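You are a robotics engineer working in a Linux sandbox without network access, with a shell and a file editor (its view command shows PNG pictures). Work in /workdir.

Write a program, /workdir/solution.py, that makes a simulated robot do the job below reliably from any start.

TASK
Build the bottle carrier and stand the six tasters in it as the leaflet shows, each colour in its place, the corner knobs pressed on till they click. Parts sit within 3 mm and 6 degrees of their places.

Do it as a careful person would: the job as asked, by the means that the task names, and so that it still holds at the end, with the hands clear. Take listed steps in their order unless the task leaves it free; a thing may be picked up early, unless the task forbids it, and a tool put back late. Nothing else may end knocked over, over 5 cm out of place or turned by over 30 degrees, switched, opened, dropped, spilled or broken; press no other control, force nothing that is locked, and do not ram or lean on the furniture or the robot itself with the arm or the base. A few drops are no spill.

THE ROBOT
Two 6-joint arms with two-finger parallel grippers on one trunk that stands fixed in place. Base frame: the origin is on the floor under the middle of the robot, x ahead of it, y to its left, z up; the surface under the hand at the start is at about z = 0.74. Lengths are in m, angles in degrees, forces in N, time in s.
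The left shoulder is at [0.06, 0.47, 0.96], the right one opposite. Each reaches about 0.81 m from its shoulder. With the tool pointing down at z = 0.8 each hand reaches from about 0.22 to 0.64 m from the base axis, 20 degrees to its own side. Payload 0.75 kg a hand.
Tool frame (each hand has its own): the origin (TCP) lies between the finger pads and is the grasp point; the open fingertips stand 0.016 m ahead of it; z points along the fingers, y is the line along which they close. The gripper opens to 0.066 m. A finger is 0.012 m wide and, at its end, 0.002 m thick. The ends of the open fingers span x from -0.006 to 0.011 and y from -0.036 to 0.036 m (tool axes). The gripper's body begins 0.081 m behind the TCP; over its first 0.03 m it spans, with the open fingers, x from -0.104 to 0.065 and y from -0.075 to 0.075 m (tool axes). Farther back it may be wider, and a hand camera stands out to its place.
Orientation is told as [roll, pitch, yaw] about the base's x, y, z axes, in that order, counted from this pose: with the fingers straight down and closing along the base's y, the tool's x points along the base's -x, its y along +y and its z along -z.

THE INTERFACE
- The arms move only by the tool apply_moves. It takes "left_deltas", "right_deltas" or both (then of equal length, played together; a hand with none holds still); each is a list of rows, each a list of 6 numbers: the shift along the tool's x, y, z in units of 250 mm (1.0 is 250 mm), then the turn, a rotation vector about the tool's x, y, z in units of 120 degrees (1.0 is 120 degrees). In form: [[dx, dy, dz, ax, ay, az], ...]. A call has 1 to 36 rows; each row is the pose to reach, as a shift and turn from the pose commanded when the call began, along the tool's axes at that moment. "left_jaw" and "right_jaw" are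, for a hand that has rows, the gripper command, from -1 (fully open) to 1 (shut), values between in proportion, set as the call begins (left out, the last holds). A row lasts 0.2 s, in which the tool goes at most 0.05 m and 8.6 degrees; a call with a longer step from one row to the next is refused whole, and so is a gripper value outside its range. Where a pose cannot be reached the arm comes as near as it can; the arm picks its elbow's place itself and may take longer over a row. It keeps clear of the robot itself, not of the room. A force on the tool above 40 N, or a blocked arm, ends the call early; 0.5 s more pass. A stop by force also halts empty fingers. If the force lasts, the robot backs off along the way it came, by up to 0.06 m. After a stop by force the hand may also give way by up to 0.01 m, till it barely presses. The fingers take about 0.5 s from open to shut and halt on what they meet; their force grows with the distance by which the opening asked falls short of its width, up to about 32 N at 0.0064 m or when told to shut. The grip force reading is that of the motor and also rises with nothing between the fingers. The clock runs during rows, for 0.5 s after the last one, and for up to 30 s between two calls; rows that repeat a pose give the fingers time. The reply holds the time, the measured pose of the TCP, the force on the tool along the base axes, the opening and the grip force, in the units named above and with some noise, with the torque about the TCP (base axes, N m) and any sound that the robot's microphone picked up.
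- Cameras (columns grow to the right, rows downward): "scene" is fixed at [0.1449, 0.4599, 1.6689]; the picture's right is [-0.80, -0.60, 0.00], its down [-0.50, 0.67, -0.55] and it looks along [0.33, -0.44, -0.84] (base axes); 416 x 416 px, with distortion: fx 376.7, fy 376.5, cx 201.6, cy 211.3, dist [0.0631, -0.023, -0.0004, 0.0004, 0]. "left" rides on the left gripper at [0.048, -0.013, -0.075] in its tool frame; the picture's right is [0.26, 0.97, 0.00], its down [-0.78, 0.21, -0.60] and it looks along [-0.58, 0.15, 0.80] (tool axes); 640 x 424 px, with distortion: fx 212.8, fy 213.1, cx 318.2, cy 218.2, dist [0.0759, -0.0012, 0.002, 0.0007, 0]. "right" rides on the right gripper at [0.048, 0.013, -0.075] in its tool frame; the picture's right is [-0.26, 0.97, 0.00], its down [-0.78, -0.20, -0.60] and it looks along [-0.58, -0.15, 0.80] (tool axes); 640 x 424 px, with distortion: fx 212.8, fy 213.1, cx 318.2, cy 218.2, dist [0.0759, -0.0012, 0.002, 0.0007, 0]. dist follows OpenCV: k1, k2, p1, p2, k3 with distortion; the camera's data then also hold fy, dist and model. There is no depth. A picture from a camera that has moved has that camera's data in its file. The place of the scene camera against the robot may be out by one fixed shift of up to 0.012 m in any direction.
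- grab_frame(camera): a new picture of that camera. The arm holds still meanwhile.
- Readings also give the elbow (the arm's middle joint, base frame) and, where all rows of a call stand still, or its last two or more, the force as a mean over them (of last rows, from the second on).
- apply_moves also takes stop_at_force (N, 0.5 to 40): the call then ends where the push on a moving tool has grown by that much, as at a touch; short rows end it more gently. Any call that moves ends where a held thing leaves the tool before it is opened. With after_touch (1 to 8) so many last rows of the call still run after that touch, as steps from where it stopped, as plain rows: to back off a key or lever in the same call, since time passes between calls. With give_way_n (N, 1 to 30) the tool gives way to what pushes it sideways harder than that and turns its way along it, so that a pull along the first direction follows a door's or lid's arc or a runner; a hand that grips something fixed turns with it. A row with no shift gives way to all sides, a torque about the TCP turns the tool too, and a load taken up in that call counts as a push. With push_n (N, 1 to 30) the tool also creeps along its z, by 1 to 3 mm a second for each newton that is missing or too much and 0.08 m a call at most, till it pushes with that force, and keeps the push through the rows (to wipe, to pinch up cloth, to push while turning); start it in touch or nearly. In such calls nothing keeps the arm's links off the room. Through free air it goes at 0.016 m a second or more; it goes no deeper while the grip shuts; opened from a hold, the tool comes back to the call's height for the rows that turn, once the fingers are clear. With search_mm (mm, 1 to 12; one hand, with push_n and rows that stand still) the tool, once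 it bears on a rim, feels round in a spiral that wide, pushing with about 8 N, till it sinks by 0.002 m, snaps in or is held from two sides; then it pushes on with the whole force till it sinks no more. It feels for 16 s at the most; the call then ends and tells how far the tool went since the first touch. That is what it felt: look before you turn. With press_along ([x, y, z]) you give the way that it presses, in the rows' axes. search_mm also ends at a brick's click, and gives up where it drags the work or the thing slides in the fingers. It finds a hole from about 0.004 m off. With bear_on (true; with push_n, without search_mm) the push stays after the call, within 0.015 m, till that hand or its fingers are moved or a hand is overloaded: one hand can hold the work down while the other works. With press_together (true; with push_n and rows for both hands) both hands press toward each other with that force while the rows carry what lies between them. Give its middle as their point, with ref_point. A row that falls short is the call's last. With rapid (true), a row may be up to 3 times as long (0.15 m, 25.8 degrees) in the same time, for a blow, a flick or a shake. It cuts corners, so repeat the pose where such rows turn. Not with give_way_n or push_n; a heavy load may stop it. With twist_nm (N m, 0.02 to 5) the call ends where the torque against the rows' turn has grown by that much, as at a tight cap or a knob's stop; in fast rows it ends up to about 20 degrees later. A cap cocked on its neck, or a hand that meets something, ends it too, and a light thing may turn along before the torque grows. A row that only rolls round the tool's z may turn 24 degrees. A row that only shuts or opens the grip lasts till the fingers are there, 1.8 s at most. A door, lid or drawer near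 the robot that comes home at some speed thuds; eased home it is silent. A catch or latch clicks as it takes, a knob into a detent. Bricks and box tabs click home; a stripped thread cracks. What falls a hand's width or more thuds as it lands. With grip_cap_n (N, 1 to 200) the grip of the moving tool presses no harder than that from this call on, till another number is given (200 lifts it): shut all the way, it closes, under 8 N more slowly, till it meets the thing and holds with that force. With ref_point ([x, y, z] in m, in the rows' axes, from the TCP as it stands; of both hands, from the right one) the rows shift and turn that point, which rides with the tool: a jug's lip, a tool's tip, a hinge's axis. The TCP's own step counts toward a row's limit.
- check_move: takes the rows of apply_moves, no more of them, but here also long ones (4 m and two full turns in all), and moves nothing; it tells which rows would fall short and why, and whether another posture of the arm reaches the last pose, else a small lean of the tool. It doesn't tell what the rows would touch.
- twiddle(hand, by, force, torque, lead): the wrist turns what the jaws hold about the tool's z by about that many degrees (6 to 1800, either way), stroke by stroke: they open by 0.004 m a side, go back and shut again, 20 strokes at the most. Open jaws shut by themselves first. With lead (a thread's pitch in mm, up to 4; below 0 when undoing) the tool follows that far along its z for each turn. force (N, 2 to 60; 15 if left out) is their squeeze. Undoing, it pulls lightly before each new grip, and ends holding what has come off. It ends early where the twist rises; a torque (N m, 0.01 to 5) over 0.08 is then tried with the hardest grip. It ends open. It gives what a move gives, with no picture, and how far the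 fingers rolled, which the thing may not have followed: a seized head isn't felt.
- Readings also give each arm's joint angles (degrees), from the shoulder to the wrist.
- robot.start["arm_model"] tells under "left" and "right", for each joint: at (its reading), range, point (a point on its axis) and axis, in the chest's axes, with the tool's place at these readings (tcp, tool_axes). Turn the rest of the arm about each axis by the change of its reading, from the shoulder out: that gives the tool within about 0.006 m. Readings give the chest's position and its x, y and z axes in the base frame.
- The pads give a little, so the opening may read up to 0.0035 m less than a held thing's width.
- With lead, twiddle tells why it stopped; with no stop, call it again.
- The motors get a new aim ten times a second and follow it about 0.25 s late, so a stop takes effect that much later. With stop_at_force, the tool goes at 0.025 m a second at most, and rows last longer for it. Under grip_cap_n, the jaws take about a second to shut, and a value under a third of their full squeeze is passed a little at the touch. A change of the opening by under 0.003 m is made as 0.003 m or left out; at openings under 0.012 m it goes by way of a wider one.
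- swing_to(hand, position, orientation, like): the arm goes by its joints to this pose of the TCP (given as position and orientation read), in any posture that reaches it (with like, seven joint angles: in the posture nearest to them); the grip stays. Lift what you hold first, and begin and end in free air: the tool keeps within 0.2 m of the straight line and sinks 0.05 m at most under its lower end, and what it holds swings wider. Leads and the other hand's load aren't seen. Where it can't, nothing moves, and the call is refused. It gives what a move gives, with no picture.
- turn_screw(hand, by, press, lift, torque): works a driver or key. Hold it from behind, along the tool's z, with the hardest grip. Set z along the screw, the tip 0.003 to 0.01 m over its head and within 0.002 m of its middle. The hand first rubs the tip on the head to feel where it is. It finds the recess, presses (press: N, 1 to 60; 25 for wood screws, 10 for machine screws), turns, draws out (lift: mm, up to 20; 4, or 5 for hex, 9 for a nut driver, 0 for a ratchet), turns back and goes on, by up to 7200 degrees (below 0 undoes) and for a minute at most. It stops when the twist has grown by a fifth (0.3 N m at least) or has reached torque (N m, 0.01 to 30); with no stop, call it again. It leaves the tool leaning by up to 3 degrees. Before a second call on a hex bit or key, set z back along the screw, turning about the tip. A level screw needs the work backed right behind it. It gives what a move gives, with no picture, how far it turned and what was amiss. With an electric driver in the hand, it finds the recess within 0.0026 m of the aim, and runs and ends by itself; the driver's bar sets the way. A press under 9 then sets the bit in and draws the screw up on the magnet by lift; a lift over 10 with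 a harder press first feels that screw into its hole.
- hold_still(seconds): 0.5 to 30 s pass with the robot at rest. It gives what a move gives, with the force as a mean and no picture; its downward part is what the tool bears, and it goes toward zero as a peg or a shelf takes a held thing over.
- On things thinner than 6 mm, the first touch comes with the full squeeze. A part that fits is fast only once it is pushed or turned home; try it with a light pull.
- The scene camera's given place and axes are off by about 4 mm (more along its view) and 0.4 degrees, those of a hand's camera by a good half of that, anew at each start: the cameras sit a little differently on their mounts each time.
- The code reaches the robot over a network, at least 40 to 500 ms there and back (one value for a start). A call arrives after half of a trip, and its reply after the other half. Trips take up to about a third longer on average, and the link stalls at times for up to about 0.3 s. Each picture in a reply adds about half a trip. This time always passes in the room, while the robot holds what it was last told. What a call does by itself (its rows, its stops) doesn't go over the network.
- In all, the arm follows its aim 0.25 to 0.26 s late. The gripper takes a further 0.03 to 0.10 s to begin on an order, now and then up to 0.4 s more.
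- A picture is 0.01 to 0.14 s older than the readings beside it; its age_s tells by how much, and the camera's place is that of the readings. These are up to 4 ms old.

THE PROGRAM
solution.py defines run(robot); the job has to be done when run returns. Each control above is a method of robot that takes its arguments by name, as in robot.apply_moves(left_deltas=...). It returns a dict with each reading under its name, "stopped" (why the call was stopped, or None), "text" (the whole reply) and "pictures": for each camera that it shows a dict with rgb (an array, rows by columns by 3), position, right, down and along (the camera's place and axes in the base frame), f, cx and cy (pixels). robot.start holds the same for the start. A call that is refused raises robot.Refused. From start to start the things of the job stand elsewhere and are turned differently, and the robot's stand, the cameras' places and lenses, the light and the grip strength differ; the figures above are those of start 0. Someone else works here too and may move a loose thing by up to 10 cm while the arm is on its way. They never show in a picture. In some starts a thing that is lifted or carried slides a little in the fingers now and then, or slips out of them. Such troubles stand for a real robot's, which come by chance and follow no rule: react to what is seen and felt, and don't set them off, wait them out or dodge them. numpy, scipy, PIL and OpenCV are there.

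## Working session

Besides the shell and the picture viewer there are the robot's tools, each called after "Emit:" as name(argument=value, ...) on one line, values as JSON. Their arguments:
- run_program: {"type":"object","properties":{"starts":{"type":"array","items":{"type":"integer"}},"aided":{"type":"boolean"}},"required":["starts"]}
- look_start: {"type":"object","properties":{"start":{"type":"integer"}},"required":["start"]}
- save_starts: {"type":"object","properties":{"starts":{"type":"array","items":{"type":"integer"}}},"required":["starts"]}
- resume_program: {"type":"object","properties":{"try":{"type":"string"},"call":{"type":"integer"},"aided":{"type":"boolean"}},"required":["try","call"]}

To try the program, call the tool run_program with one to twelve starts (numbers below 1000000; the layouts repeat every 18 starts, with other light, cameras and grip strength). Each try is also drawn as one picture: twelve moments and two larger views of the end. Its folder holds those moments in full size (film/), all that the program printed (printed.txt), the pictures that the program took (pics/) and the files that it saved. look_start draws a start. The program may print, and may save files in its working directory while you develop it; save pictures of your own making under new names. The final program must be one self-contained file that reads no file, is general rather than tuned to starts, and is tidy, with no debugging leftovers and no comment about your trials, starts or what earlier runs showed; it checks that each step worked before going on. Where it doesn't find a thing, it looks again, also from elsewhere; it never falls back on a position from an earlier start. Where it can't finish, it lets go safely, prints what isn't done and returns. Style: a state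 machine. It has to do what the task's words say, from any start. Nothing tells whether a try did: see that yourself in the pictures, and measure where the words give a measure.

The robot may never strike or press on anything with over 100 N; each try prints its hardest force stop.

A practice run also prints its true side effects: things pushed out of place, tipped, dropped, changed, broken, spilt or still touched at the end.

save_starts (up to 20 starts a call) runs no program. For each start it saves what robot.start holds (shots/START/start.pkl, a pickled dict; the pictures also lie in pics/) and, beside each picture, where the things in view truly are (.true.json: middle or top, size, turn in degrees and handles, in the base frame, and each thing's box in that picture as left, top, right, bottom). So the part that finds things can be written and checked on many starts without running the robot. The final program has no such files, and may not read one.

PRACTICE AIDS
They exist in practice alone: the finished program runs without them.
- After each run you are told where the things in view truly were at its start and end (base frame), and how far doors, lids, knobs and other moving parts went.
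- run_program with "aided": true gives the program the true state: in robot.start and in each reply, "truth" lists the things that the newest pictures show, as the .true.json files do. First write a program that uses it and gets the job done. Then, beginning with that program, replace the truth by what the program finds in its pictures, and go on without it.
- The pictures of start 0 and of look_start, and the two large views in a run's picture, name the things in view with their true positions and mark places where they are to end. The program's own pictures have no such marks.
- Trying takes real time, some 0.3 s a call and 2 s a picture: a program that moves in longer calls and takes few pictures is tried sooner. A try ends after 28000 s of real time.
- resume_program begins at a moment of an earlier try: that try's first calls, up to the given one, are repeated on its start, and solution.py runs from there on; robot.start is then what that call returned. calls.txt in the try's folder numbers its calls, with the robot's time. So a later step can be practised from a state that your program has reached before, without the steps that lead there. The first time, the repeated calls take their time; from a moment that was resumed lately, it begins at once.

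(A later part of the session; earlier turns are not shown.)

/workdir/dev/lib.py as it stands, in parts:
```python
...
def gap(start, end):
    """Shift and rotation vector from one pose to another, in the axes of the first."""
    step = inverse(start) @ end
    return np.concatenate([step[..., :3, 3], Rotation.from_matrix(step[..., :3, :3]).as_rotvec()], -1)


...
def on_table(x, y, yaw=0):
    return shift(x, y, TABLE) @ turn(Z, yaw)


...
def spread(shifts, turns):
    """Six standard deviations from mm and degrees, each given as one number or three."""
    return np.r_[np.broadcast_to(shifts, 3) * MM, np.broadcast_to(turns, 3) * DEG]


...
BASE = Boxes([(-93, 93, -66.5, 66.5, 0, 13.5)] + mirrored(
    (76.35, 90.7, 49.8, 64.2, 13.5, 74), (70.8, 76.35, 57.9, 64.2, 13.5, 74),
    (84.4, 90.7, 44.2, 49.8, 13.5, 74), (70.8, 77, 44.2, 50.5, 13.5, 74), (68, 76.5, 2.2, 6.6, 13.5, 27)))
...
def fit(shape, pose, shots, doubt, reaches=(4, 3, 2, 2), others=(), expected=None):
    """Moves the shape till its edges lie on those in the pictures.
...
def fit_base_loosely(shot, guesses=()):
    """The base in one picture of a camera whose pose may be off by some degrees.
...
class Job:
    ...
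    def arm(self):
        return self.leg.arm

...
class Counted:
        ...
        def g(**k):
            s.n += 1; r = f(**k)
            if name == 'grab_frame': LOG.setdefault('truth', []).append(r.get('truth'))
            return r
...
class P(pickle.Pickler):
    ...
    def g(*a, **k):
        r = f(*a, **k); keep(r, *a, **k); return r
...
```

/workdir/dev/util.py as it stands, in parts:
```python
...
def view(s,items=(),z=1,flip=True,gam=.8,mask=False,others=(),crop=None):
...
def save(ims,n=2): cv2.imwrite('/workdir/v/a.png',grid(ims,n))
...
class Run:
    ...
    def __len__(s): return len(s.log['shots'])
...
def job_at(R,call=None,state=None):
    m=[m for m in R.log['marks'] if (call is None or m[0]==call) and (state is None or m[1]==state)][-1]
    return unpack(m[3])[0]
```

View /workdir/runs/043_start49/film.png

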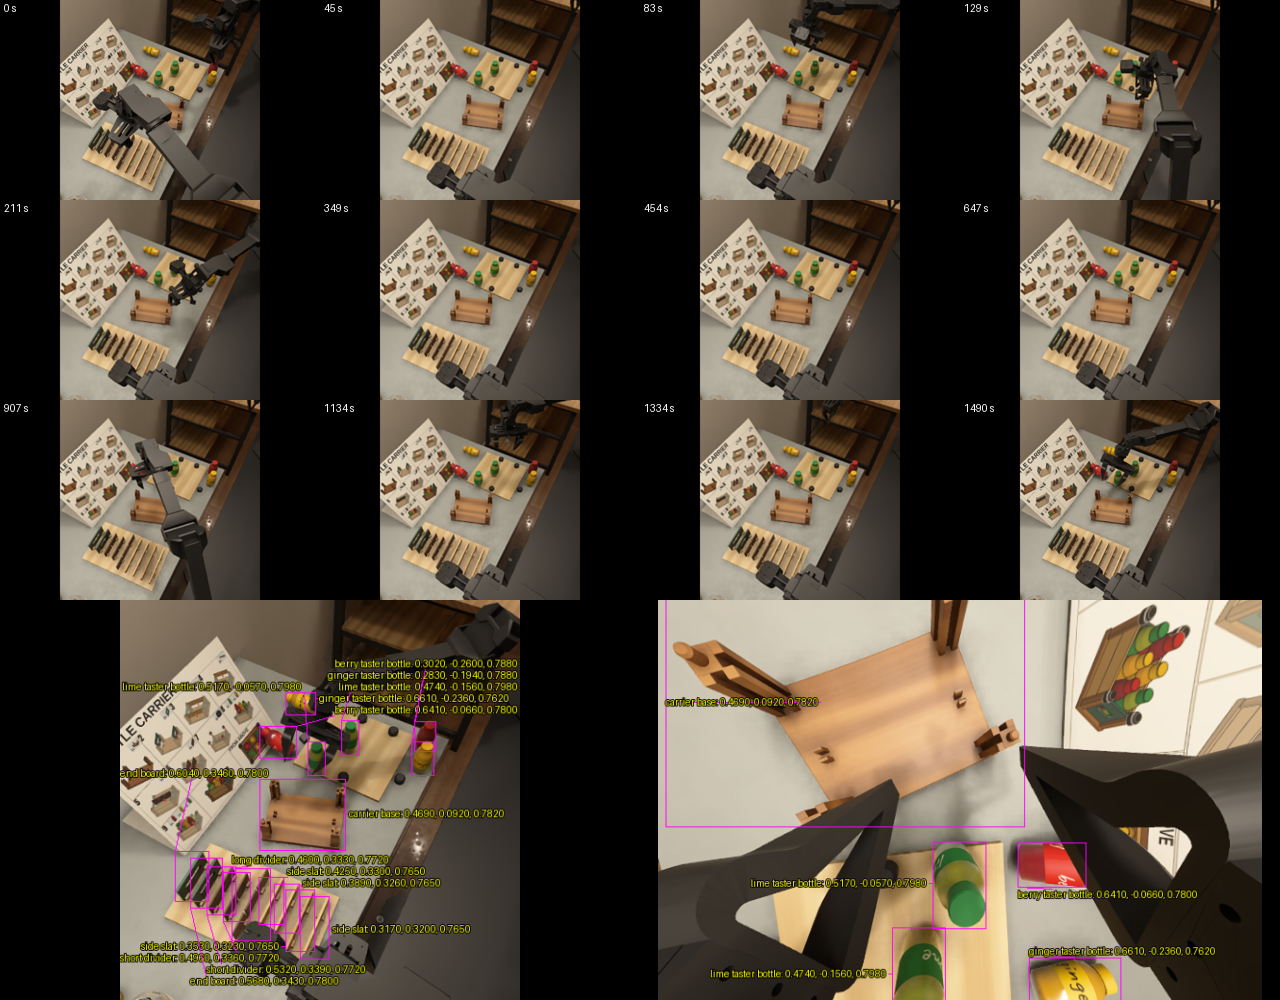

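```bash
cd /workdir/dev; cat util.py; cat src/50_calibration.py; sed -n 1,120p src/60_finding.py
```

```text
import sys,pickle,glob,json,time; sys.path.insert(0,'/workdir/dev')
from lib import *; from plot import *
np.set_printoptions(precision=2,suppress=True,linewidth=200)
U=np.array([1e3]*3+[57.296]*3)
class Fake:
    def __init__(s,r): s.start=r
    def grab_frame(s,camera): return {'pictures':{camera:s.pic}}
def arms(st=0):
    f=Fake(pickle.load(open(f'/workdir/shots/{st}/start.pkl','rb'))); return {h:Arm(f,h) for h in('left','right')}
def shot(arm,r,pic):
    arm.note(r); arm.robot.pic=pic; return arm.picture()
def view(s,items=(),z=1,flip=True,gam=.8,mask=False,others=(),crop=None):
    im=np.ascontiguousarray(s.rgb[...,::-1]); im=(255*(im/255.)**gam).astype(np.uint8)
    if mask: im[~s.free]=im[~s.free]//2+np.array([0,0,90],np.uint8)
    im=cv2.resize(im,None,fx=z,fy=z,interpolation=cv2.INTER_CUBIC); P=[]
    for k,(shape,pose) in enumerate(items):
        px=s.contour(shape,pose,[o for o in others if o[1] is not pose])[1]; P.append(px)
        for p in px: cv2.circle(im,tuple(np.round(((p+.5)*z-.5)*16).astype(int)),12,[(255,0,0),(255,0,255),(0,160,0),(255,200,0)][k%4],-1,cv2.LINE_AA,4)
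    if crop is not None:
        P=np.vstack(P); c=(P.min(0)+P.max(0))/2*z if len(P) else (320*z,212*z); im=cv2.getRectSubPix(im,crop,tuple(map(float,c)))
    return np.ascontiguousarray(im[::-1,::-1]) if flip else im
def save(ims,n=2): cv2.imwrite('/workdir/v/a.png',grid(ims,n))
CAL0={'left':np.r_[np.radians([-0.64,0.17,-0.11,2.21,0.64,-2.31]),np.array([-.76,-1.06,-.45,-1.17,-1.05,-3.96])/1e3,0,0,0],'right':np.r_[np.radians([.29,.11,-.25,-.68,-1.47,.84]),np.array([-5.2,-.3,-1.4,0,.4,2.1])/1e3,0,0,0]}
def classes(s):
    im=np.zeros(s.rgb.shape,np.uint8)+40
    for n,c in dict(table=(200,200,200),dark=(255,0,0),base=(0,110,220),red=(0,0,255),yellow=(0,255,255),green=(0,200,0)).items(): im[s.colours[n]>.5]=c
    im[~s.free]=0
    return np.ascontiguousarray(im[::-1,::-1])
def rundir(n,st=None):
    ds=sorted(glob.glob('/workdir/runs/*'))
    if n in(None,'-'): n=int(ds[-1].split('/')[-1][:3])
    return [d for d in ds if int(d.split('/')[-1][:3])==int(n) and (st is None or d.endswith(f'start{st}'))][0]
class Run:
    def __init__(s,n=None,st=None,final=True):
        s.d=rundir(n,st); s.log=pickle.load(open(s.d+'/log.pkl','rb')); s.arms=arms(0); s.final=final
        s.files=[f for f in sorted(glob.glob(s.d+'/pics/*.png'),key=lambda f:int(f.split('/')[-1].split('_')[0])) if '/000_' not in f and 'scene' not in f][-len(s.log['shots']):]
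        for h,e in s.log.get('errors',{}).items(): s.arms[h].errors=e
        for h in s.arms: s.arms[h].highlights=[np.percentile(cv2.imread(f),90) for f in [f for f in s.files if h in f][:9]] or [205]
    def __len__(s): return len(s.log['shots'])
    def __getitem__(s,i):
        h,q,w,e,t=s.log['shots'][i]; f=s.files[i]; p=json.load(open(f[:-3]+'json')); p['rgb']=np.ascontiguousarray(cv2.imread(f)[...,::-1]); a=s.arms[h]
        if not s.final: a=copy(a); a.errors=e
        a.opening=w; sh=Shot(a,p,q); sh.number=i; return sh
    def of(s,h): return [s[i] for i in range(len(s)) if s.log['shots'][i][0]==h]
def truth(st):
    o={}
    for f in glob.glob(f'/workdir/shots/{st%18}/pics/*.true.json'):
        for t in json.load(open(f))['things']: o[(t['name'],tuple(t['centre']))]=t
    return list(o.values())
def raw(f,arm):
    p=json.load(open(f[:-3]+'json')); p['rgb']=np.ascontiguousarray(cv2.imread(f)[...,::-1])
    R=Rotation.from_matrix(np.transpose([p['right'],p['down'],p['along']])).as_matrix()
    return Shot(arm,p,arm.backward(frame(R,p['position'])@inverse(arm.seat)))
SURV={st:(15 if st==5 else 16 if st<10 else 17) for st in range(18)}
def world(st):
    W=pickle.load(open(f'/workdir/dev/w{st}.pkl','rb')); A=arms(0)
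    for h in A: A[h].errors=W['errors'][h]
    S=Scene(); S.outline=W['outline']; S.base.put(W['base']); S.rack.put(W['rack']); S.tray.put(W['tray'])
    S.things+=[Thing(c+' bottle',p) for c,p in W['bottles']]+[Thing('knob',p) for p in W['knobs']]
    return S,A['left'],A['right']
def topview(S,extra=(),k=900):
    im=np.full((int(.6*k),int(1.05*k),3),255,np.uint8); f=lambda p:np.c_[(.56-p[:,1])*k,(.8-p[:,0])*k].astype(np.int32)
    cv2.polylines(im,[f(S.outline)],True,(150,150,150))
    C=dict(red=(0,0,255),yellow=(0,200,255),green=(0,170,0),knob=(0,0,0),base=(0,100,200))
    for t in S.things: cv2.polylines(im,[cv2.convexHull(f(carry(t.pose,t.shape.skin)))],True,C.get(t.name.split()[0],(160,120,60)))
    for sh,p in extra: cv2.polylines(im,[cv2.convexHull(f(carry(p,sh.skin)))],True,(255,0,255))
    return im
def job_at(R,call=None,state=None):
    m=[m for m in R.log['marks'] if (call is None or m[0]==call) and (state is None or m[1]==state)][-1]
    return unpack(m[3])[0]

# ---------------------------------------------------------------- calibration

Sighting = namedtuple("Sighting", "arm joints seen weight spot")


def weight_of(information, floor):
    """The matrix that turns an error of a fitted pose into standard deviations."""
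    return np.linalg.cholesky(np.linalg.inv(np.linalg.inv(information + np.eye(6)) + np.diag(floor ** 2))).T


class Calibration:
    """Estimates the errors of both arms from the fingers and the base as their cameras see them."""

    def __init__(self, arms):
        self.arms, self.fingers, self.sightings, self.spots = arms, {}, [], []

    def see_fingers(self, shots):
        """Finds the fingers in the mean of some pictures, where they stand out against a blurred room."""
        mean = copy(shots[0])
        mean.light, mean.free = np.mean([shot.light for shot in shots], axis=0), np.ones(mean.rgb.shape[:2], bool)
        edges = FINGER_EDGES + [0, mean.opening / 2, 0]
        shape = Wires(np.vstack([edges, edges * [1, -1, 1]]))
        found = best_of(fit(shape, mean.tool @ shift(x, y), [mean], spread(5, 0.4), (12, 8, 5, 3, 2, 2))
                        for x, y in product(span(4 * MM, 4 * MM), repeat=2))
        if found.score < 0.6:
            raise Trouble(f"the {mean.arm.side} camera doesn't show its fingers clearly")
        mount = inverse(found.pose) @ mean.pose
        self.fingers[mean.arm] = mount, weight_of(found.information, spread(0.15, 0.05))
        mean.arm.errors[9:] = gap(mean.arm.seat, mount)

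    def new_spot(self, pose):
        """From now on the base stands near this pose."""
        self.spots.append([pose[0, 3], pose[1, 3], heading(pose)])

    @property
    def base(self):
        return on_table(*self.spots[-1])

    def see_base(self, shot, found):
        pose = min((found.pose, found.pose @ turn(Z, np.pi)), key=lambda p: np.abs(gap(self.base, p)[5]))
        flip = np.kron(np.eye(2), (inverse(pose) @ found.pose)[:3, :3])
        self.sightings.append(Sighting(shot.arm, shot.joints, inverse(shot.pose) @ pose,
                                       weight_of(flip @ found.information @ flip, spread(0.35, 0.15)),
                                       len(self.spots) - 1))

    def update(self):
        """Solves for the errors and for where the base stood; drops sightings that don't agree with the rest."""
        start = np.r_[np.ravel([arm.errors for arm in self.arms]), np.ravel(self.spots)]
        scale = np.r_[ERROR_DOUBT, ERROR_DOUBT, np.tile([5 * MM, 5 * MM, DEG], len(self.spots))]
        misses = self.misses(least_squares(self.misses, start, x_scale=scale, loss="soft_l1", f_scale=1.5).x)
        worst = np.linalg.norm(misses[:6 * len(self.sightings)].reshape(-1, 6), axis=1)
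        if worst.max(initial=0) > 12:
            del self.sightings[worst.argmax()]
            self.update()

    def misses(self, values):
        for arm, errors in zip(self.arms, values[:30].reshape(2, 15)):
            arm.errors = errors.copy()
        self.spots = values[30:].reshape(-1, 3).tolist()
        rows = np.zeros((len(self.sightings), 6))
        for arm in self.arms:
            own = [i for i, sighting in enumerate(self.sightings) if sighting.arm is arm]
            if own:
                joints, seen, weight, spot = map(np.array, zip(*(self.sightings[i][1:] for i in own)))
                errors = gap(arm.camera(joints) @ seen, on_table(*np.array(self.spots)[spot].T))
                rows[own] = (weight @ errors[..., None])[..., 0]
        fingers = [weight @ gap(inverse(mount), inverse(arm.mount)) for arm, (mount, weight) in self.fingers.items()]
        return np.r_[rows.ravel(), np.ravel(fingers), values[:30] / np.tile(ERROR_DOUBT, 2)]



# ---------------------------------------------------------------- finding things

FLAT = spread((20, 20, 1), (0.3, 0.3, 5))
ROUND = spread(10, (25, 25, 0.01))


def peaks(merit, size, count):
    """Indices of the highest local maxima."""
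    tops = np.argwhere(merit >= ndimage.maximum_filter(merit, size))
    return tops[np.argsort(-merit[tuple(tops.T)])[:count]]


def slab_guesses(shots, slab, colours, count=3, others=()):
    """Poses at which a patch of the slab's size and colours lies on the table, apart from the other things."""
    step, half = 5 * MM, slab.high[0]
    grid = table_grid(step, half[2])[:, :, 0]
    inner = np.minimum(sum(share(shots, colour, grid) for colour in colours), 1)
    for shape, pose in others:
        inner[shape.clearance(carry(inverse(pose), grid)) < 0.02] = 0
    table = share(shots, "table", grid)
    x, y = np.meshgrid(span(0.22, step), span(0.22, step), indexing="ij")
    yaws, merit = np.arange(0, np.pi, 5 * DEG), []
    for yaw in yaws:
        out = np.maximum(np.abs(x * np.cos(yaw) + y * np.sin(yaw)) - half[0],
                         np.abs(y * np.cos(yaw) - x * np.sin(yaw)) - half[1])
        inside, around = (cv2.filter2D(image, -1, mask / mask.sum(), borderType=cv2.BORDER_CONSTANT)
                          for image, mask in ((inner, out < 0), (table, (out > 0) & (out < 0.025))))
        merit.append(inside * np.sqrt(np.maximum(around, 0)))
    return [on_table(*grid[i, j, :2], yaws[k]) for k, i, j in peaks(np.array(merit), (9, 11, 11), count)]


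def fit_base_loosely(shot, guesses=()):
    """The base in one picture of a camera whose pose may be off by some degrees.

    The best fits so far are jolted and fitted anew, to get them off edges that are only nearly right.
    """
    doubt, eye, mask = spread(20, 5), shot.pose[:3, 3], shot.only("base")
    guesses = [*guesses, *(guess @ turn(Z, angle) for guess in slab_guesses([shot], BASE, ("base",))
                           for angle in span(25 * DEG, 25 * DEG))]
    fits = [fit(BASE, fit(BASE, guess, [mask], doubt, (16, 10, 6)).pose, [shot], doubt, (8, 5, 3, 2))
            for guess in guesses]
    for count in range(90):
        fits.sort(key=merit_of, reverse=True)
        if fits[0].score > 0.82 and fits[0].count > 200 and count > 8:
            break
        pose, jolt = fits[min(CHANCE.geometric(0.5), len(fits)) - 1].pose, CHANCE.normal(size=7) * CHANCE.uniform(0.3, 1.5)
        pose = shift(*0.05 * jolt[6] * (pose[:3, 3] - eye)) @ pose @ motion(jolt[:6] * spread(3, 2.5))
        fits.append(fit(BASE, pose, [shot], doubt, (10, 6, 4, 2, 2)))
    return best_of(fits)


def find_base(shots):
    """Where the base stands, roughly; None unless one picture shows it clearly or two agree on it."""
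    for guess in slab_guesses(shots, BASE, ("base",)):
        headings = []
        for shot in clearest(shots, BASE, guess, 3)[::-1]:
            found = fit_base_loosely(shot)
            if found.score > 0.7 and found.count > 150 and distance(found.pose, guess) < 0.09 and upright(found.pose):
                if found.score > 0.82 or any(abs(np.sin(heading(found.pose) - other)) < 0.1 for other in headings):
                    return on_table(*guess[:2, 3], heading(found.pose))
                headings.append(heading(found.pose))
    return None


def find_rack(shots, rack):
    """The rack, given as one shape with the boards in it."""
    fits = []
    for guess, half_turns in product(slab_guesses(shots, RACK, ("wood", "base", "dark"), 2), (0, 1)):
        guess = guess @ turn(Z, half_turns * np.pi)
        views = clearest(shots, rack, guess, 4)
        axes = {X: span(16 * MM, 4 * MM), Y: span(24 * MM, 2 * MM), 5: span(4.5 * DEG, 1.5 * DEG)}
        fits.append(fit(rack, search(rack, guess, views, axes)[0], views, FLAT))
    return best_of(fits)


def find_tray(shots, others):
    """The tray, by its colour; where glare has washed that out, by its edges alone."""
    def fits(guess):
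        views = clearest(shots, TRAY, guess, 8)
        return [fit(TRAY, guess @ turn(Z, angle), views, FLAT, (14, 10, 7, 5, 3, 2)) for angle in (0, np.pi / 2)]

    found = best_of(sum(map(fits, slab_guesses(shots, TRAY, ("wood", "vivid"), 3, others)), []))
    if found.score < 0.7:
        found = best_of([found, *fits(find_moved(TRAY, found.pose, clearest(shots, TRAY, found.pose, 5), others).pose)])
    return found


def table_outline(shots):
    """The corners of the table top, as far as the arms can work on it."""
    grid = table_grid(4 * MM, 0)[:, :, 0]
    grey = ndimage.binary_opening(share(shots, "table", grid, unless="vivid") > 0.5, np.ones((3, 3)))
    labels, _ = ndimage.label(grey)
    large = np.bincount(labels.ravel())[labels] > 150
    return cv2.convexHull(grid[grey & large][:, :2].astype(np.float32))[:, 0].astype(float)


def inside(outline, points):
    """How far within the convex outline the points lie."""
    inward = unit(np.roll(outline, -1, 0) - outline)[:, ::-1] * [-1, 1]
    return (points[..., :2] @ inward.T - (outline * inward).sum(1)).min(-1)


def rings(*sizes):
    """Points on circles about z, each given as (radius, z) in mm."""
    return np.array([(r * np.cos(a), r * np.sin(a), z) for r, z in sizes for a in np.arange(6) * 60 * DEG]) * MM


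def axes_at(*slopes, step):
    """Directions all round, at these angles from straight up; all in degrees."""
    return [(turn(Z, yaw * DEG) @ turn(Y, slope * DEG))[:3, 2]
            for slope in slopes for yaw in range(0, 360 if slope % 180 else 1, step)]


def fit_bottle(guess, shots, others=()):
    """A bottle near the guess; a lying one is tried both ways round."""
    views = clearest(shots, BOTTLE, guess, 7)
    masks = [shot.only("vivid") for shot in views]
    rough = [fit(BOTTLE.plain, guess @ turn(X, flip), masks, ROUND, (10, 6, 4), others).pose
```

```bash
cd /workdir/dev; cat src/30_vision.py
```

```text
# ---------------------------------------------------------------- pictures and shape fitting

Fit = namedtuple("Fit", "pose score count information")
BINS = 12
# Hues, and the saturation from which each of them counts as the colour of a bottle.
VIVID = (5, 12, 16, 20, 33, 36, 41, 47, 55, 70, 160, 170), (0.22, 0.45, 0.55, 1, 1, 0.55, 0.42, 0.33, 0.26, 0.2, 0.16, 1)


def table_grid(step, heights, left=0.66):
    """Points at these heights over the part of the table that the arms can work on, indexed by x, y and height."""
    axes = np.arange(0.16, 0.80, step), np.arange(-0.56, left, step), TABLE + np.atleast_1d(heights)
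    return np.stack(np.meshgrid(*axes, indexing="ij"), -1)


class Shot:
    """A picture of a hand camera, with the arm's joints and opening at that moment."""

    def __init__(self, arm, picture, joints):
        self.arm, self.joints, self.opening = arm, joints, arm.opening
        self.rgb = cv2.convertScaleAbs(np.ascontiguousarray(picture["rgb"]), alpha=arm.gain)
        self.size = np.array(self.rgb.shape[1::-1])
        self.focal = np.array([picture["f"], picture.get("fy", picture["f"])])
        self.centre = np.array([picture["cx"], picture["cy"]]) - 0.45
        self.lens = np.array(picture.get("dist", np.zeros(5)), float)
        self.correction, self.screens = np.eye(4), []

    @property
    def pose(self):
        return self.correction @ self.arm.camera(self.joints)

    @property
    def tool(self):
        return self.arm.tool(self.joints)

    @cached_property
    def light(self):
        return (self.rgb.astype(np.float32) / 255) ** 2.2

    @cached_property
    def free(self):
        """Where the fingers don't cover the picture."""
        covered = np.zeros(self.rgb.shape[:2], np.uint8)
        for corners, side in product(FINGER, (-1, 1)):
            corners = (corners + [0, self.opening / 2, 0]) * [1, side, 1]
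            points = np.linspace(corners[:, None], corners[None], 5).reshape(-1, 3)
            points = carry(inverse(self.arm.mount), points)
            hull = cv2.convexHull(self.project(points[points[:, 2] > 5 * MM]).astype(np.float32))
            cv2.fillConvexPoly(covered, np.round(hull).astype(np.int32), 1)
        return cv2.dilate(covered, np.ones((11, 11), np.uint8)) == 0

    @cached_property
    def colours(self):
        """Masks of the colours that matter, judged against the table's grey."""
        rgb = cv2.GaussianBlur(self.rgb.astype(np.float32), (0, 0), 0.7) + 1
        seen, shown = self.sample(rgb, table_grid(0.01, 0))
        grey = seen[shown & (seen.min(-1) > 0.8 * seen.max(-1)) & (seen.max(-1) > 100)]
        white = np.median(grey, axis=0) if len(grey) > 40 else np.full(3, 190)
        hue, saturation, value = cv2.split(cv2.cvtColor(rgb / white.astype(np.float32), cv2.COLOR_RGB2HSV))
        hue = np.where(hue > 330, hue - 360, hue)
        vivid = (value > 0.3) & (saturation > np.interp(hue, *VIVID))
        return {"vivid": vivid, "red": vivid & (hue < 20), "yellow": vivid & (hue > 33) & (hue < 47),
                "green": vivid & (hue > 85),
                "base": (hue > 18) & (hue < 35) & (saturation > 0.24) & (saturation < 0.7) & (value > 0.62),
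                "wood": (hue > 30) & (hue < 65) & (saturation > 0.1) & (value > 0.6) & ~vivid,
                "dark": np.clip((0.85 - value) / 0.35, 0, 1) * (saturation * value < 0.3) * ~vivid,
                "table": (saturation < np.interp(value, (0.8, 1.05), (0.13, 0.06))) & (value > 0.55)}

    def only(self, colour):
        """The same picture with nothing left in it but the mask of one colour."""
        plain = copy(self)
        plain.light = cv2.GaussianBlur(self.colours[colour].astype(np.float32), (0, 0), 1.5)[..., None].repeat(3, 2)
        return plain

    def project(self, points):
        """Pixels of points given in the camera's frame."""
        depth = np.maximum(points[..., 2], MM)
        x, y = np.clip(points[..., 0] / depth, -6, 6), np.clip(points[..., 1] / depth, -6, 6)
        k1, k2, p1, p2, k3 = self.lens
        r = np.minimum(x * x + y * y, 6)
        scale = 1 + r * (k1 + r * (k2 + r * k3))
        return np.stack([x * scale + 2 * p1 * x * y + p2 * (r + 2 * x * x),
                         y * scale + 2 * p2 * x * y + p1 * (r + 2 * y * y)], -1) * self.focal + self.centre

    def shows(self, pixels, border=4):
        inside = ((pixels > border) & (pixels < self.size - 1 - border)).all(-1)
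        return inside & self.at(self.free, pixels)

    def at(self, image, pixels):
        index = np.clip(np.rint(pixels).astype(int), 0, self.size - 1)
        return image[index[..., 1], index[..., 0]]

    def sample(self, image, points):
        """The image's values at points of the room, and whether the picture shows those points."""
        pixels = self.project(carry(inverse(self.pose), points))
        return self.at(image, pixels), self.shows(pixels)

    def contour(self, shape, pose, others=()):
        """The shape's visible edge points, with their pixels and normals in the picture."""
        local = inverse(self.pose) @ pose
        eye = inverse(local)[:3, 3]
        points, tangents = shape.outline(eye)
        pixels = self.project(carry(local, points))
        step = self.project(carry(local, points + 0.1 * MM * tangents)) - pixels
        keep = np.flatnonzero(self.shows(pixels) & (np.linalg.norm(step, axis=1) > 0.02))
        keep = keep[~shape.hides(points[keep], eye)]
        keep = keep[~hidden(carry(pose, points[keep]), self.pose[:3, 3], [*others, *self.screens])]
        return points[keep], pixels[keep], unit(step[keep])[:, ::-1] * [-1, 1]

    def edges_near(self, pixels, normals, reach):
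        """How far along its normal the likeliest edge lies from each pixel, and how clear it is (0 to 1)."""
        steps = np.arange(-reach - 1, reach + 1.01, 0.5)
        profile = 0
        for aside in (-1.5, 0, 1.5):
            grid = (pixels + aside * normals[:, ::-1] * [-1, 1])[:, None] + steps[:, None] * normals[:, None]
            profile = profile + cv2.remap(self.light, grid.astype(np.float32), None, cv2.INTER_CUBIC,
                                          borderMode=cv2.BORDER_REPLICATE) / 3
        slope = np.linalg.norm(profile[:, 2:] - profile[:, :-2], axis=2)
        slope *= 9 / (profile.mean((1, 2))[:, None] + 0.02) ** 0.55
        before, middle, after = slope[:, :-2], slope[:, 1:-1], slope[:, 2:]
        steps = steps[2:-2]
        merit = np.minimum(middle, 1.5) * np.exp(-0.5 * (steps / (0.6 * reach)) ** 2)
        merit *= (middle >= before) & (middle > after)
        best = np.arange(len(pixels)), merit.argmax(1)
        fine = 0.25 * (before - after)[best] / np.minimum((before - 2 * middle + after)[best], -1e-6)
        return steps[best[1]] + np.clip(fine, -0.5, 0.5), np.minimum(middle[best], 1) * (merit[best] > 0)

    @cached_property
    def edge_maps(self):
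        """For each direction of the normal, how much nearer each pixel is to such an edge than its surroundings."""
        image = self.rgb.astype(np.float32)
        dx, dy = cv2.Sobel(image, -1, 1, 0) / 4, cv2.Sobel(image, -1, 0, 1) / 4
        xx, xy, yy = (dx * dx).sum(2), (dx * dy).sum(2), (dy * dy).sum(2)
        size, angle = np.sqrt(xx + yy), 0.5 * np.arctan2(2 * xy, xx - yy)
        strength = size / (size + 20) * self.free
        maps = [cv2.GaussianBlur((strength * np.cos(angle - k * np.pi / BINS) ** 12).astype(np.float32), (0, 0), 1.2)
                for k in range(BINS)]
        return np.array([image - 0.6 * cv2.blur(image, (21, 21)) for image in maps], np.float16)


def share(shots, colour, points, unless=None):
    """For each point, in what share of the pictures that show it it has the colour; few pictures count for less."""
    total, count = 0, 0.5
    for shot in shots:
        pixels = shot.project(carry(inverse(shot.pose), points))
        shown = shot.shows(pixels) & ~shot.at(shot.colours[unless], pixels) if unless else shot.shows(pixels)
        total, count = total + shot.at(shot.colours[colour], pixels) * shown, count + shown
    return total / count


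def fit(shape, pose, shots, doubt, reaches=(4, 3, 2, 2), others=(), expected=None):
    """Moves the shape till its edges lie on those in the pictures.

    doubt tells how far, in its own axes, the shape may be from the expected pose.
    """
    expected = pose if expected is None else expected
    probes = motion(np.vstack([np.zeros(6), 1e-5 * np.eye(6)]))
    cameras = [inverse(shot.pose) for shot in shots]
    for reach in reaches:
        views = []
        for shot, camera in zip(shots, cameras):
            points, pixels, normals = shot.contour(shape, pose, others)
            if len(points):
                offsets, clarity = shot.edges_near(pixels, normals, reach)
                views.append((shot, camera, points, normals, pixels + offsets[:, None] * normals, clarity))
        if not views:
            return Fit(pose, 0.0, 0, np.zeros((6, 6)))
        clarity = np.concatenate([view[-1] for view in views])
        play = np.concatenate([shape.play(points) * shot.focal[0] / carry(camera @ pose, points)[:, Z]
                               for shot, camera, points, *_ in views])
        scatter = np.hypot(0.22 * reach, play)
        for _ in range(3):
            misses = np.hstack([((shot.project(carry(camera @ pose @ probes, points)) - goals) * normals).sum(-1)
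                                for shot, camera, points, normals, goals, _ in views])
            slopes = (misses[1:] - misses[0]) / 1e-5
            weighted = slopes * clarity * 0.44 ** 2 / (scatter ** 2 + misses[0] ** 2)
            information = weighted @ slopes.T
            pull = weighted @ misses[0] + gap(expected, pose) / doubt ** 2
            pose = pose @ motion(-np.linalg.solve(information + np.diag(doubt ** -2), pull))
    return Fit(pose, (clarity * (np.abs(misses[0]) < np.hypot(0.9, play))).mean(), len(clarity), information)


def search(shape, pose, shots, axes, others=(), best=3):
    """The likeliest poses on a grid about this one; axes maps each axis of a motion to its trial values."""
    grid = np.zeros([len(values) for values in axes.values()] + [6])
    for axis, values in zip(axes, np.meshgrid(*axes.values(), indexing="ij")):
        grid[..., axis] = values
    poses = pose @ motion(grid.reshape(-1, 6))
    merit = np.zeros(len(poses))
    for shot in shots:
        points, _, normals = shot.contour(shape, pose, others)
        every = max(1, len(points) // 200)
        points, normals = points[::every], normals[::every]
        bins = np.rint(np.arctan2(normals[:, 1], normals[:, 0]) / np.pi * BINS).astype(int) % BINS
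        pixels = shot.project(carry(inverse(shot.pose) @ poses, points))
        index = np.clip(np.rint(pixels).astype(int), 0, shot.size - 1)
        merit += every * (shot.edge_maps[bins, index[..., 1], index[..., 0]] * shot.shows(pixels)).sum(1, float)
    peaks = np.flatnonzero(merit >= ndimage.maximum_filter(merit.reshape(grid.shape[:-1]), 3).ravel())
    return poses[peaks[np.argsort(-merit[peaks])[:best]]]


def span(limit, step):
    count = round(limit / step)
    return np.arange(-count, count + 1) * step


def merit_of(found):
    return found.score * found.count / (found.count + 30)


def best_of(fits):
    return max(fits, key=merit_of)


def clearest(shots, shape, pose, count):
    """The pictures that show the most of the shape."""
    def seen(shot):
        return shot.sample(shot.free, carry(pose, shape.skin))[1].mean() ** 2 / distance(shot.pose, pose)
    return sorted(shots, key=seen)[-count:]
```

```bash
cd /workdir/dev; export OMP_NUM_THREADS=1; cat > t_tmp.py <<'EOF'
from util import *
R=Run(43,49,final=False)
J=job_at(R,64,'take_stock'); print(J.calibration.spots,[ (s.arm.side,s.spot) for s in J.calibration.sightings].__len__(), sum(s.arm.side=='right' for s in J.calibration.sightings))
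print([(a.errors*np.r_[[57.3]*6,[1e3]*6,[57.3]*3]).round(1) for a in J.arms])
J=job_at(R,140,'recover'); print(J.calibration.spots, len(J.calibration.sightings), sum(s.arm.side=='right' for s in J.calibration.sightings))
print([(a.errors*np.r_[[57.3]*6,[1e3]*6,[57.3]*3]).round(1) for a in J.arms])
ims=[]
B=J.calibration.base
for i in list(range(23,29))+list(range(53,59)):
    s=R[i]; b=B if i>30 else on_table(*J.calibration.spots[0])
    f=fit_base_loosely(s,[b]); g=fit(BASE,b,[s],spread(4,1),(5,3,2,2))
    print(i,s.arm.side,round(s.arm.gain,2),'%.2f %d'%(f.score,f.count),(gap(b,f.pose)*U).round(1),'%.2f'%g.score)
    if i>30: ims.append(view(s,[(BASE,f.pose)]))
save(ims,2)
EOF
python t_tmp.py
```

```text
[[0.44067708393454913, 0.10564746457021781, -2.7472411618154635]] 11 6
[array([ 1.2,  0.2,  0.1,  3.9,  0.5, -0.3, 18.2,  0. ,  0.9,  1.8, -0.1,  3.9, -0.2, -0.1, -0.1]), array([  0.5,   0.2,  -0.1,   2.9,  -0.8,   1.5, -18.2,  -0. ,   2.2,   0.6,  -1. ,  -3.2,  -0. ,   0.2,   0.2])]
[[0.4405579942601702, 0.1054271772218854, -2.7467569766079367], [0.5005770980235689, 0.11237523360817465, 0.4049784924579255]] 23 6
[array([ 1.1,  0. ,  0. ,  3.9,  0.5, -0.4, 18.1,  0.3, -0.6,  1.7, -0. ,  4. , -0.1, -0.1, -0.1]), array([  0.5,   0.2,  -0.1,   2.9,  -0.8,   1.4, -18.1,  -0.3,   2.2,   0.6,  -1. ,  -3.2,  -0. ,   0.2,   0.2])]
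23 right 1.02 0.83 990 [-28.8  32.7  -0.7   3.2   1.4   0.7] 0.17
24 right 1.02 0.61 880 [ -59.9 -346.4 -129.4   -4.1   -3.4 -102.4] 0.18
25 right 1.02 0.82 393 [ -28.8   29.2   -1.9   -3.2    4.8 -179.2] 0.12
26 right 1.02 0.83 1053 [ -29.6   24.1    5.8   -2.7    5.5 -178.7] 0.19
27 right 1.02 0.81 979 [ -29.5   28.8    6.2   -2.     4.6 -179.4] 0.20
28 right 1.02 0.82 894 [ -24.9   28.5   -3.8   -1.7    4.7 -179. ] 0.15
53 right 1.02 0.32 899 [-13.3  18.5  -4.8   3.2   2.6   2.7] 0.15
54 right 1.02 0.39 864 [-36.5  19.9  -4.3   1.   -0.4  -0.6] 0.15
55 right 1.02 0.81 1099 [-58.5  16.3   0.2   0.    0.4 179.4] 0.11
56 right 1.02 0.56 723 [320.9  47.9 -47.    6.  -10.4  83.8] 0.16
57 right 1.02 0.83 788 [-58.1  16.3  -0.1  -0.2   0.   -0.6] 0.15
58 right 1.02 0.85 793 [-58.6  16.6   0.3  -0.1   0.5 179.3] 0.11
```

View /workdir/v/a.png

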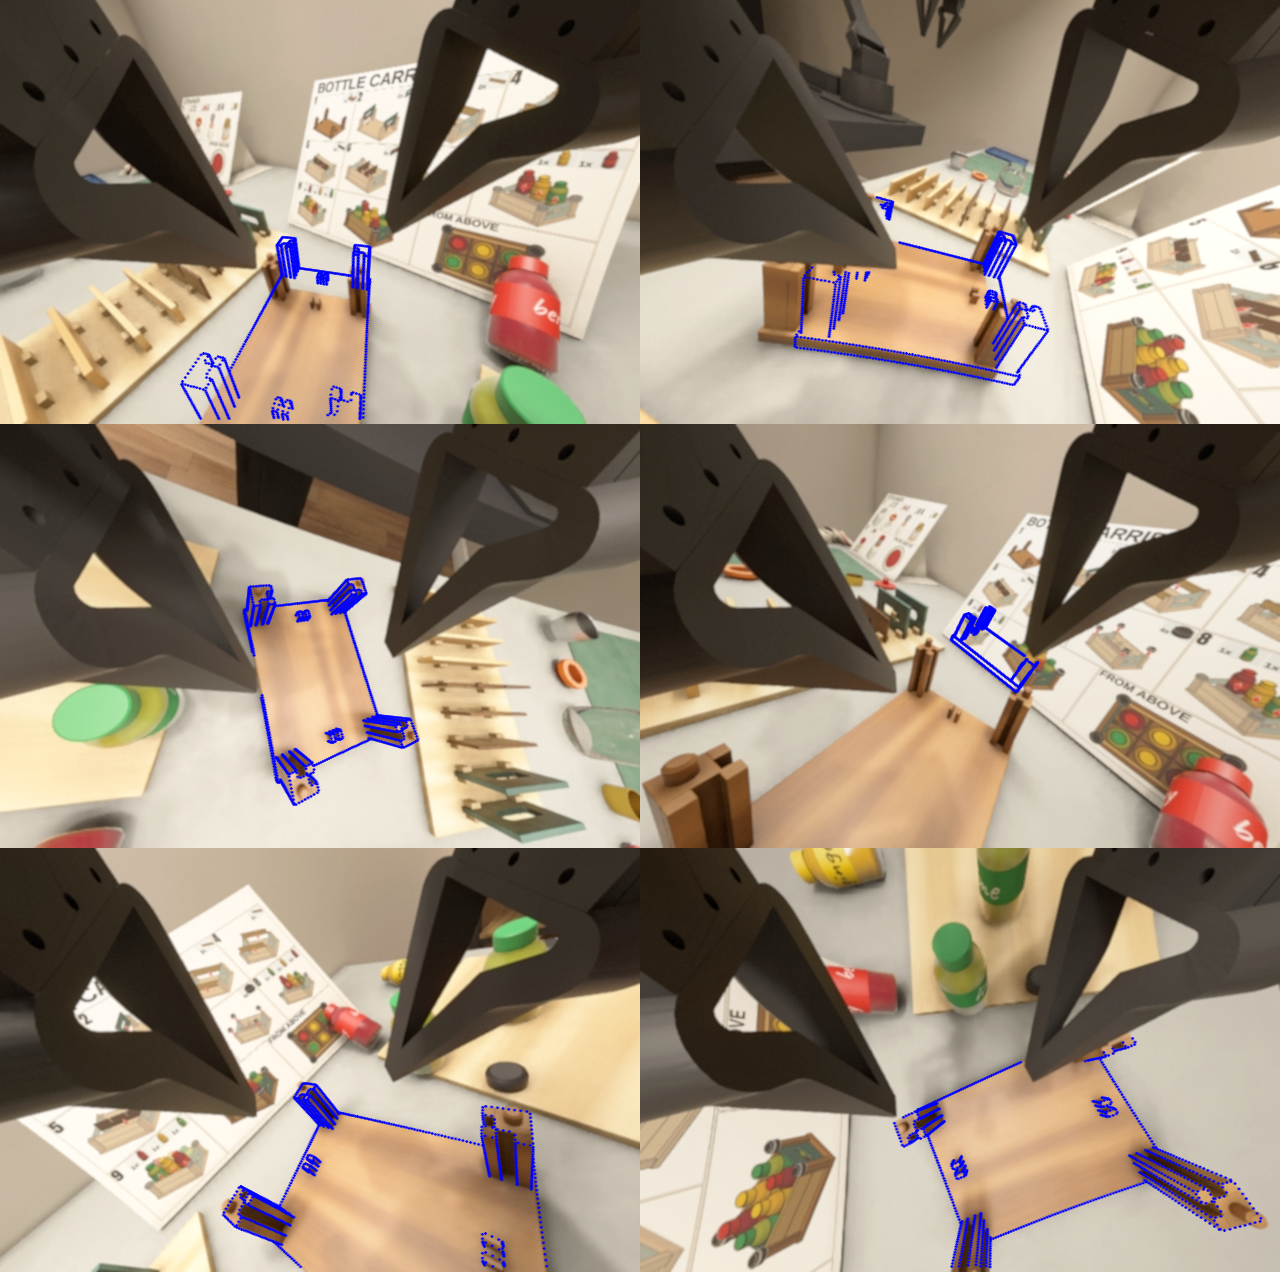

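```bash
cd /workdir/dev; grep -n "TROUBLE\|SOUND" ../runs/043_start44/said.txt; awk '/pick side|pick slat/{n++} n>=4' ../runs/043_start44/said.txt | cut -c1-150 | head -120
```

```text
174:TROUBLE lower the base isn't where it was
188:TROUBLE lower the base isn't where it was
207:TROUBLE check the short divider doesn't show in its place
214:TROUBLE pick the short divider isn't where it was
221:TROUBLE pick the short divider isn't where it was
228:TROUBLE pick the short divider isn't where it was
[337 pick slat l pic126]
  find_again pic126 0.74 127 [ 0.3 -0.1  0.1 -0.   0.1 -0.3]
  find_again pic127 0.78 148 [-0.4 -0.  -0.3 -0.5 -0.1  0.3]
  find_again pic127 0.82 278 [-0.3  0.  -0.3  0.2 -0.  -0.1]
[345 bring slat l pic128]
[347 inspect slat l pic128]
  pic128 n349 [20.7 -0.5 46.8  0.3  4.7 -0.3] W0.82 B0.78 [-0.1  0.4  0.3] H0.86 [ 0.1 -1.5  4.7] F 1.2 T dz-0 t5
[349 aim slat l pic130]
  pic130 n355 [ 1.2 -1.3 35.8 -0.7 -0.   0.4] W0.85 B0.82 [-0.5 -0.1 -0.2] H0.89  F -2.3 T dz-0 t1
[355 dip slat l pic132]
  pic132 n358 [ 0.2  0.6 21.7  0.5  0.3  0.1] W0.84 B0.78 [ 0.2  0.3 -0.1] H0.90  F 0.1 T dz-0 t0
  pic134 n361 [-0.3 -0.1  7.3  0.1  0.2  0.2] W0.84 B0.78 [-0.4  0.2  0.1] H0.86  F -0.4 T dz-0 t1
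[361 lower slat l pic136]
  pic136 n364 [-0.6  0.1 -0.2 -0.4  0.3 -0.2] W0.84 B0.80 [0.4 0.  0. ] H0.85  F 2.0 T dz0 t1
[365 check slat l pic138]
  seated 0.94 [-0.1  0.2 -0.5  0.3  0.1 -0.1]
[372 choose slat l pic140]
[372 pick long divider l pic140]
  find_again pic140 0.69 168 [-0.6 -1.7  0.1 -0.3  0.3 -0.1]
  find_again pic141 0.71 256 [ 0.3  0.9 -0.2  0.7  0.3  0.1]
  find_again pic141 0.73 449 [ 0.1 -0.1 -0.2  0.3  0.2 -0.2]
[380 bring long divider l pic142]
[382 inspect long divider l pic142]
  pic142 n384 [22.2  0.3 81.4  0.2  0.3 -0. ] W0.87 B0.68 [-0.2 -0.   0.1] H0.91  F -1.3 T dz1 t0
[384 aim long divider l pic144]
  pic144 n391 [ 1.  -3.  70.6 -1.  -0.5 -0.1] W0.87 B0.68 [-0.1  0.1  0. ] H0.89  F -1.5 T dz-0 t1
[391 dip long divider l pic146]
  pic146 n394 [-1.7  4.9 51.3  1.2  0.5 -0.1] W0.90 B0.70 [ 0.8 -1.   0. ] H0.70  F -0.9 T dz1 t1
  pic148 n397 [ 0.3 -0.9 36.7  0.1  0.2  0.1] W0.94 B0.70 [-0.8  1.  -0. ] H0.69  F -2.2 T dz-0 t0
[397 lower long divider l pic150]
  pic150 n401 [ 0.5 -0.7 -0.4 -0.4 -0.  -0.1] W0.91 B0.61 [-0.1  0.1  0. ] H0.80  F 3.5 T dz1 t0
[402 check long divider l pic152]
  seated 0.87 [ 0.1 -0.4 -0.7  0.6  0.1  0. ]
[409 choose long divider l pic154]
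[409 pick short divider l pic154]
  find_again pic154 0.69 146 [-0.1 -1.2  0.5 -0.7 -0.1 -0.2]
  find_again pic155 0.70 158 [-0.2  0.2 -0.3  0.5 -0.1  0.3]
  find_again pic155 0.67 279 [ 0.2 -0.  -0.1 -0.   0.2 -0.1]
[418 bring short divider l pic156]
[421 inspect short divider l pic156]
  pic156 n423 [20.5  1.4 82.3  0.5 -0.1 -0.2] W0.88 B0.77 [-0.2  0.3  0.2] H0.83  F -0.9 T dz0 t0
[423 aim short divider l pic158]
  pic158 n433 [-3.1 -1.6 73.1 -0.7  1.3  0.1] W0.88 B0.79 [ 0.1 -0.2 -0. ] H0.77  F -0.8 T dz1 t2
[433 dip short divider l pic160]
  pic160 n436 [ 2.1  1.3 52.   0.4 -1.1 -0.1] W0.89 B0.76 [-0.3  0.1  0. ] H0.70  F -1.1 T dz-0 t1
  pic162 n439 [ 1.1  0.5 35.8  0.  -0.1 -0.2] W0.90 B0.80 [ 0.5  0.2 -0. ] H0.61  F -1.6 T dz1 t0
[439 lower short divider l pic164]
  pic164 n442 [ 0.1 -0.5  0.2  0.  -0.   0.1] W0.92 B0.79 [-0.2 -0.4  0. ] H0.56  F 2.4 T dz1 t0
[443 check short divider l pic166]
  seated 0.76 [-0.2 -0.8  0.1 -0.2  0.2  0.4]
[450 choose short divider l pic168]
[450 pick short divider l pic168]
  find_again pic168 0.64 118 [ 0.1 -1.8 -0.2  0.2  0.1  0.1]
  find_again pic169 0.82 189 [-0.2  0.2 -0.1 -0.2  0.2  0.2]
  find_again pic169 0.75 323 [ 0.1 -0.  -0.1  0.   0.2 -0. ]
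[458 bring short divider l pic170]
[461 inspect short divider l pic170]
  pic170 n463 [22.2 -0.2 82.6  0.4 -0.3  0.1] W0.92 B0.77 [-0.3 -0.3  0.3] H0.85  F -1.0 T dz0 t0
[463 aim short divider l pic172]
  pic172 n475 [-2.9 -1.  72.6 -0.7  1.5  0. ] W0.90 B0.79 [ 0.9 -0.5 -0.1] H0.76  F -1.0 T dz0 t2
[475 dip short divider l pic174]
  pic174 n478 [ 0.9  0.2 52.3  0.2 -0.4  0. ] W0.92 B0.77 [-0.7  0.6 -0. ] H0.68  F -0.2 T dz-0 t0
  pic176 n481 [ 1.4  0.9 36.7  0.  -0.1  0.1] W0.93 B0.76 [-0.2  0.   0. ] H0.64  F -0.7 T dz1 t0
[481 lower short divider l pic178]
  pic178 n484 [  9.7   0.3  18.6  -0.1 -18.   -0.2] W0.94 B0.76 [ 0.2 -0.3  0. ] H0.35 [  2.5  17.6 -18. ] F 2.4 T dz-17 t0
TROUBLE lower the base isn't where it was
[486 recover short divider l pic181]
[487 reroute short divider l pic181]
[493 regrip short divider l pic183]
[500 bring short divider l pic183]
[502 inspect short divider l pic183]
  pic183 n504 [20.3 -0.7 73.8 -0.2  0.  -0.3] W0.71 B0.71 [ 0.  -0.1  0.1] H0.78 [-0.8 -8.9 -0.3] F -0.6 T dz-0 t0
[504 aim short divider l pic185]
  pic185 n509 [-3.8 -2.1 74.4 -0.8  1.3  0.1] W0.73 B0.65 [-0.1 -0.4 -0. ] H0.71  F -1.1 T dz-1 t2
[509 dip short divider l pic187]
  pic187 n512 [ 1.7  1.2 49.8  0.5 -0.9  0.2] W0.75 B0.62 [ 0.1  0.2 -0.1] H0.67  F -2.3 T dz0 t1
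  pic189 n515 [ 0.3 -0.3 37.6 -0.1 -0.3 -0. ] W0.76 B0.65 [ 0.2 -0.1  0. ] H0.64  F -1.5 T dz-0 t0
[515 lower short divider l pic191]
  pic191 n518 [  8.9  -0.9  12.3  -0.3 -10.6  -0. ] W0.77 B0.64 [-0.1  0.2 -0. ] H0.61 [  5.5  12.  -10.8] F 0.7 T dz-12 t0
TROUBLE lower the base isn't where it was
[520 recover short divider l pic194]
[521 reroute short divider l pic194]
  moved 0.53 [-1.9 -1.  -0.6  0.1  0.3 -0.7]
[527 regrip short divider l pic196]
[535 bring short divider l pic196]
[537 inspect short divider l pic196]
  pic196 n539 [23.7  1.3 78.   0.2 -0.6  0. ] W0.66 B0.61 [ 0.2 -0.3  0. ] H0.85 [ 1.9 -5.9 -0.8] F 0.1 T dz-1 t1
[539 aim short divider l pic198]
  pic198 n544 [ 3.3 -3.1 73.8 -0.8  1.2 -3.3] W0.56 B0.56 [-1.5 -4.4  3.2] H0.49  F -1.3 T dz-2 t2
  pic200 n555 [-9.9 -0.7 71.7 -1.   2.3  3.2] W0.69 B0.64 [ 1.6  5.5 -3.2] H0.74  F -1.3 T dz-0 t2
  pic202 n562 [-3.1 -1.6 72.5 -0.7  1.6  0.1] W0.71 B0.60 [ 0.1 -0.1 -0. ] H0.83  F -1.9 T dz0 t1
[562 dip short divider l pic204]
  pic204 n565 [ 1.6  1.  51.5  0.5 -0.7  0.3] W0.70 B0.62 [-0.5 -0.1 -0.1] H0.74  F -2.3 T dz-1 t2
  pic206 n568 [-1.2 -0.1 36.8  0.1  0.1  0.1] W0.73 B0.61 [ 0.4 -0.1  0. ] H0.76  F -0.5 T dz1 t1
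[568 lower short divider l pic208]
  pic208 n572 [-1.8 -1.5  0.5 -0.4  0.3 -0.2] W0.73 B0.59 [-0.5 -0.1 -0.1] H0.48  F 1.7 T dz0 t0
[573 check short divider l pic210]
  seated 0.34 [ 0.2 -0.8 35.8 -0.6 -1.2  0.2]
TROUBLE check the short divider doesn't show in its place
[580 recover short divider l pic212]
[588 survey short divider l pic212]
[623 take_stock short divider l pic229]
  moved 0.61 [-0.1 -0.8 -1.1 -0.7 -0.3  0. ]
[628 choose short divider l pic231]
[628 pick short divider l pic231]
TROUBLE pick the short divider isn't where it was
[631 recover short divider l pic232]
[639 survey short divider l pic232]
[674 take_stock short divider l pic249]
  moved 0.59 [ 0.4 -1.  -0.4 -0.4 -0.2 -0.1]
[679 choose short divider l pic251]
[679 pick short divider l pic251]
TROUBLE pick the short divider isn't where it was
[682 recover short divider l pic252]
[690 survey short divider l pic252]
[725 take_stock short divider l pic269]
  moved 0.60 [ 0.7 -0.2 -0.1 -0.1 -0.2  0. ]
[730 choose short divider l pic271]
[730 pick short divider l pic271]
TROUBLE pick the short divider isn't where it was
```

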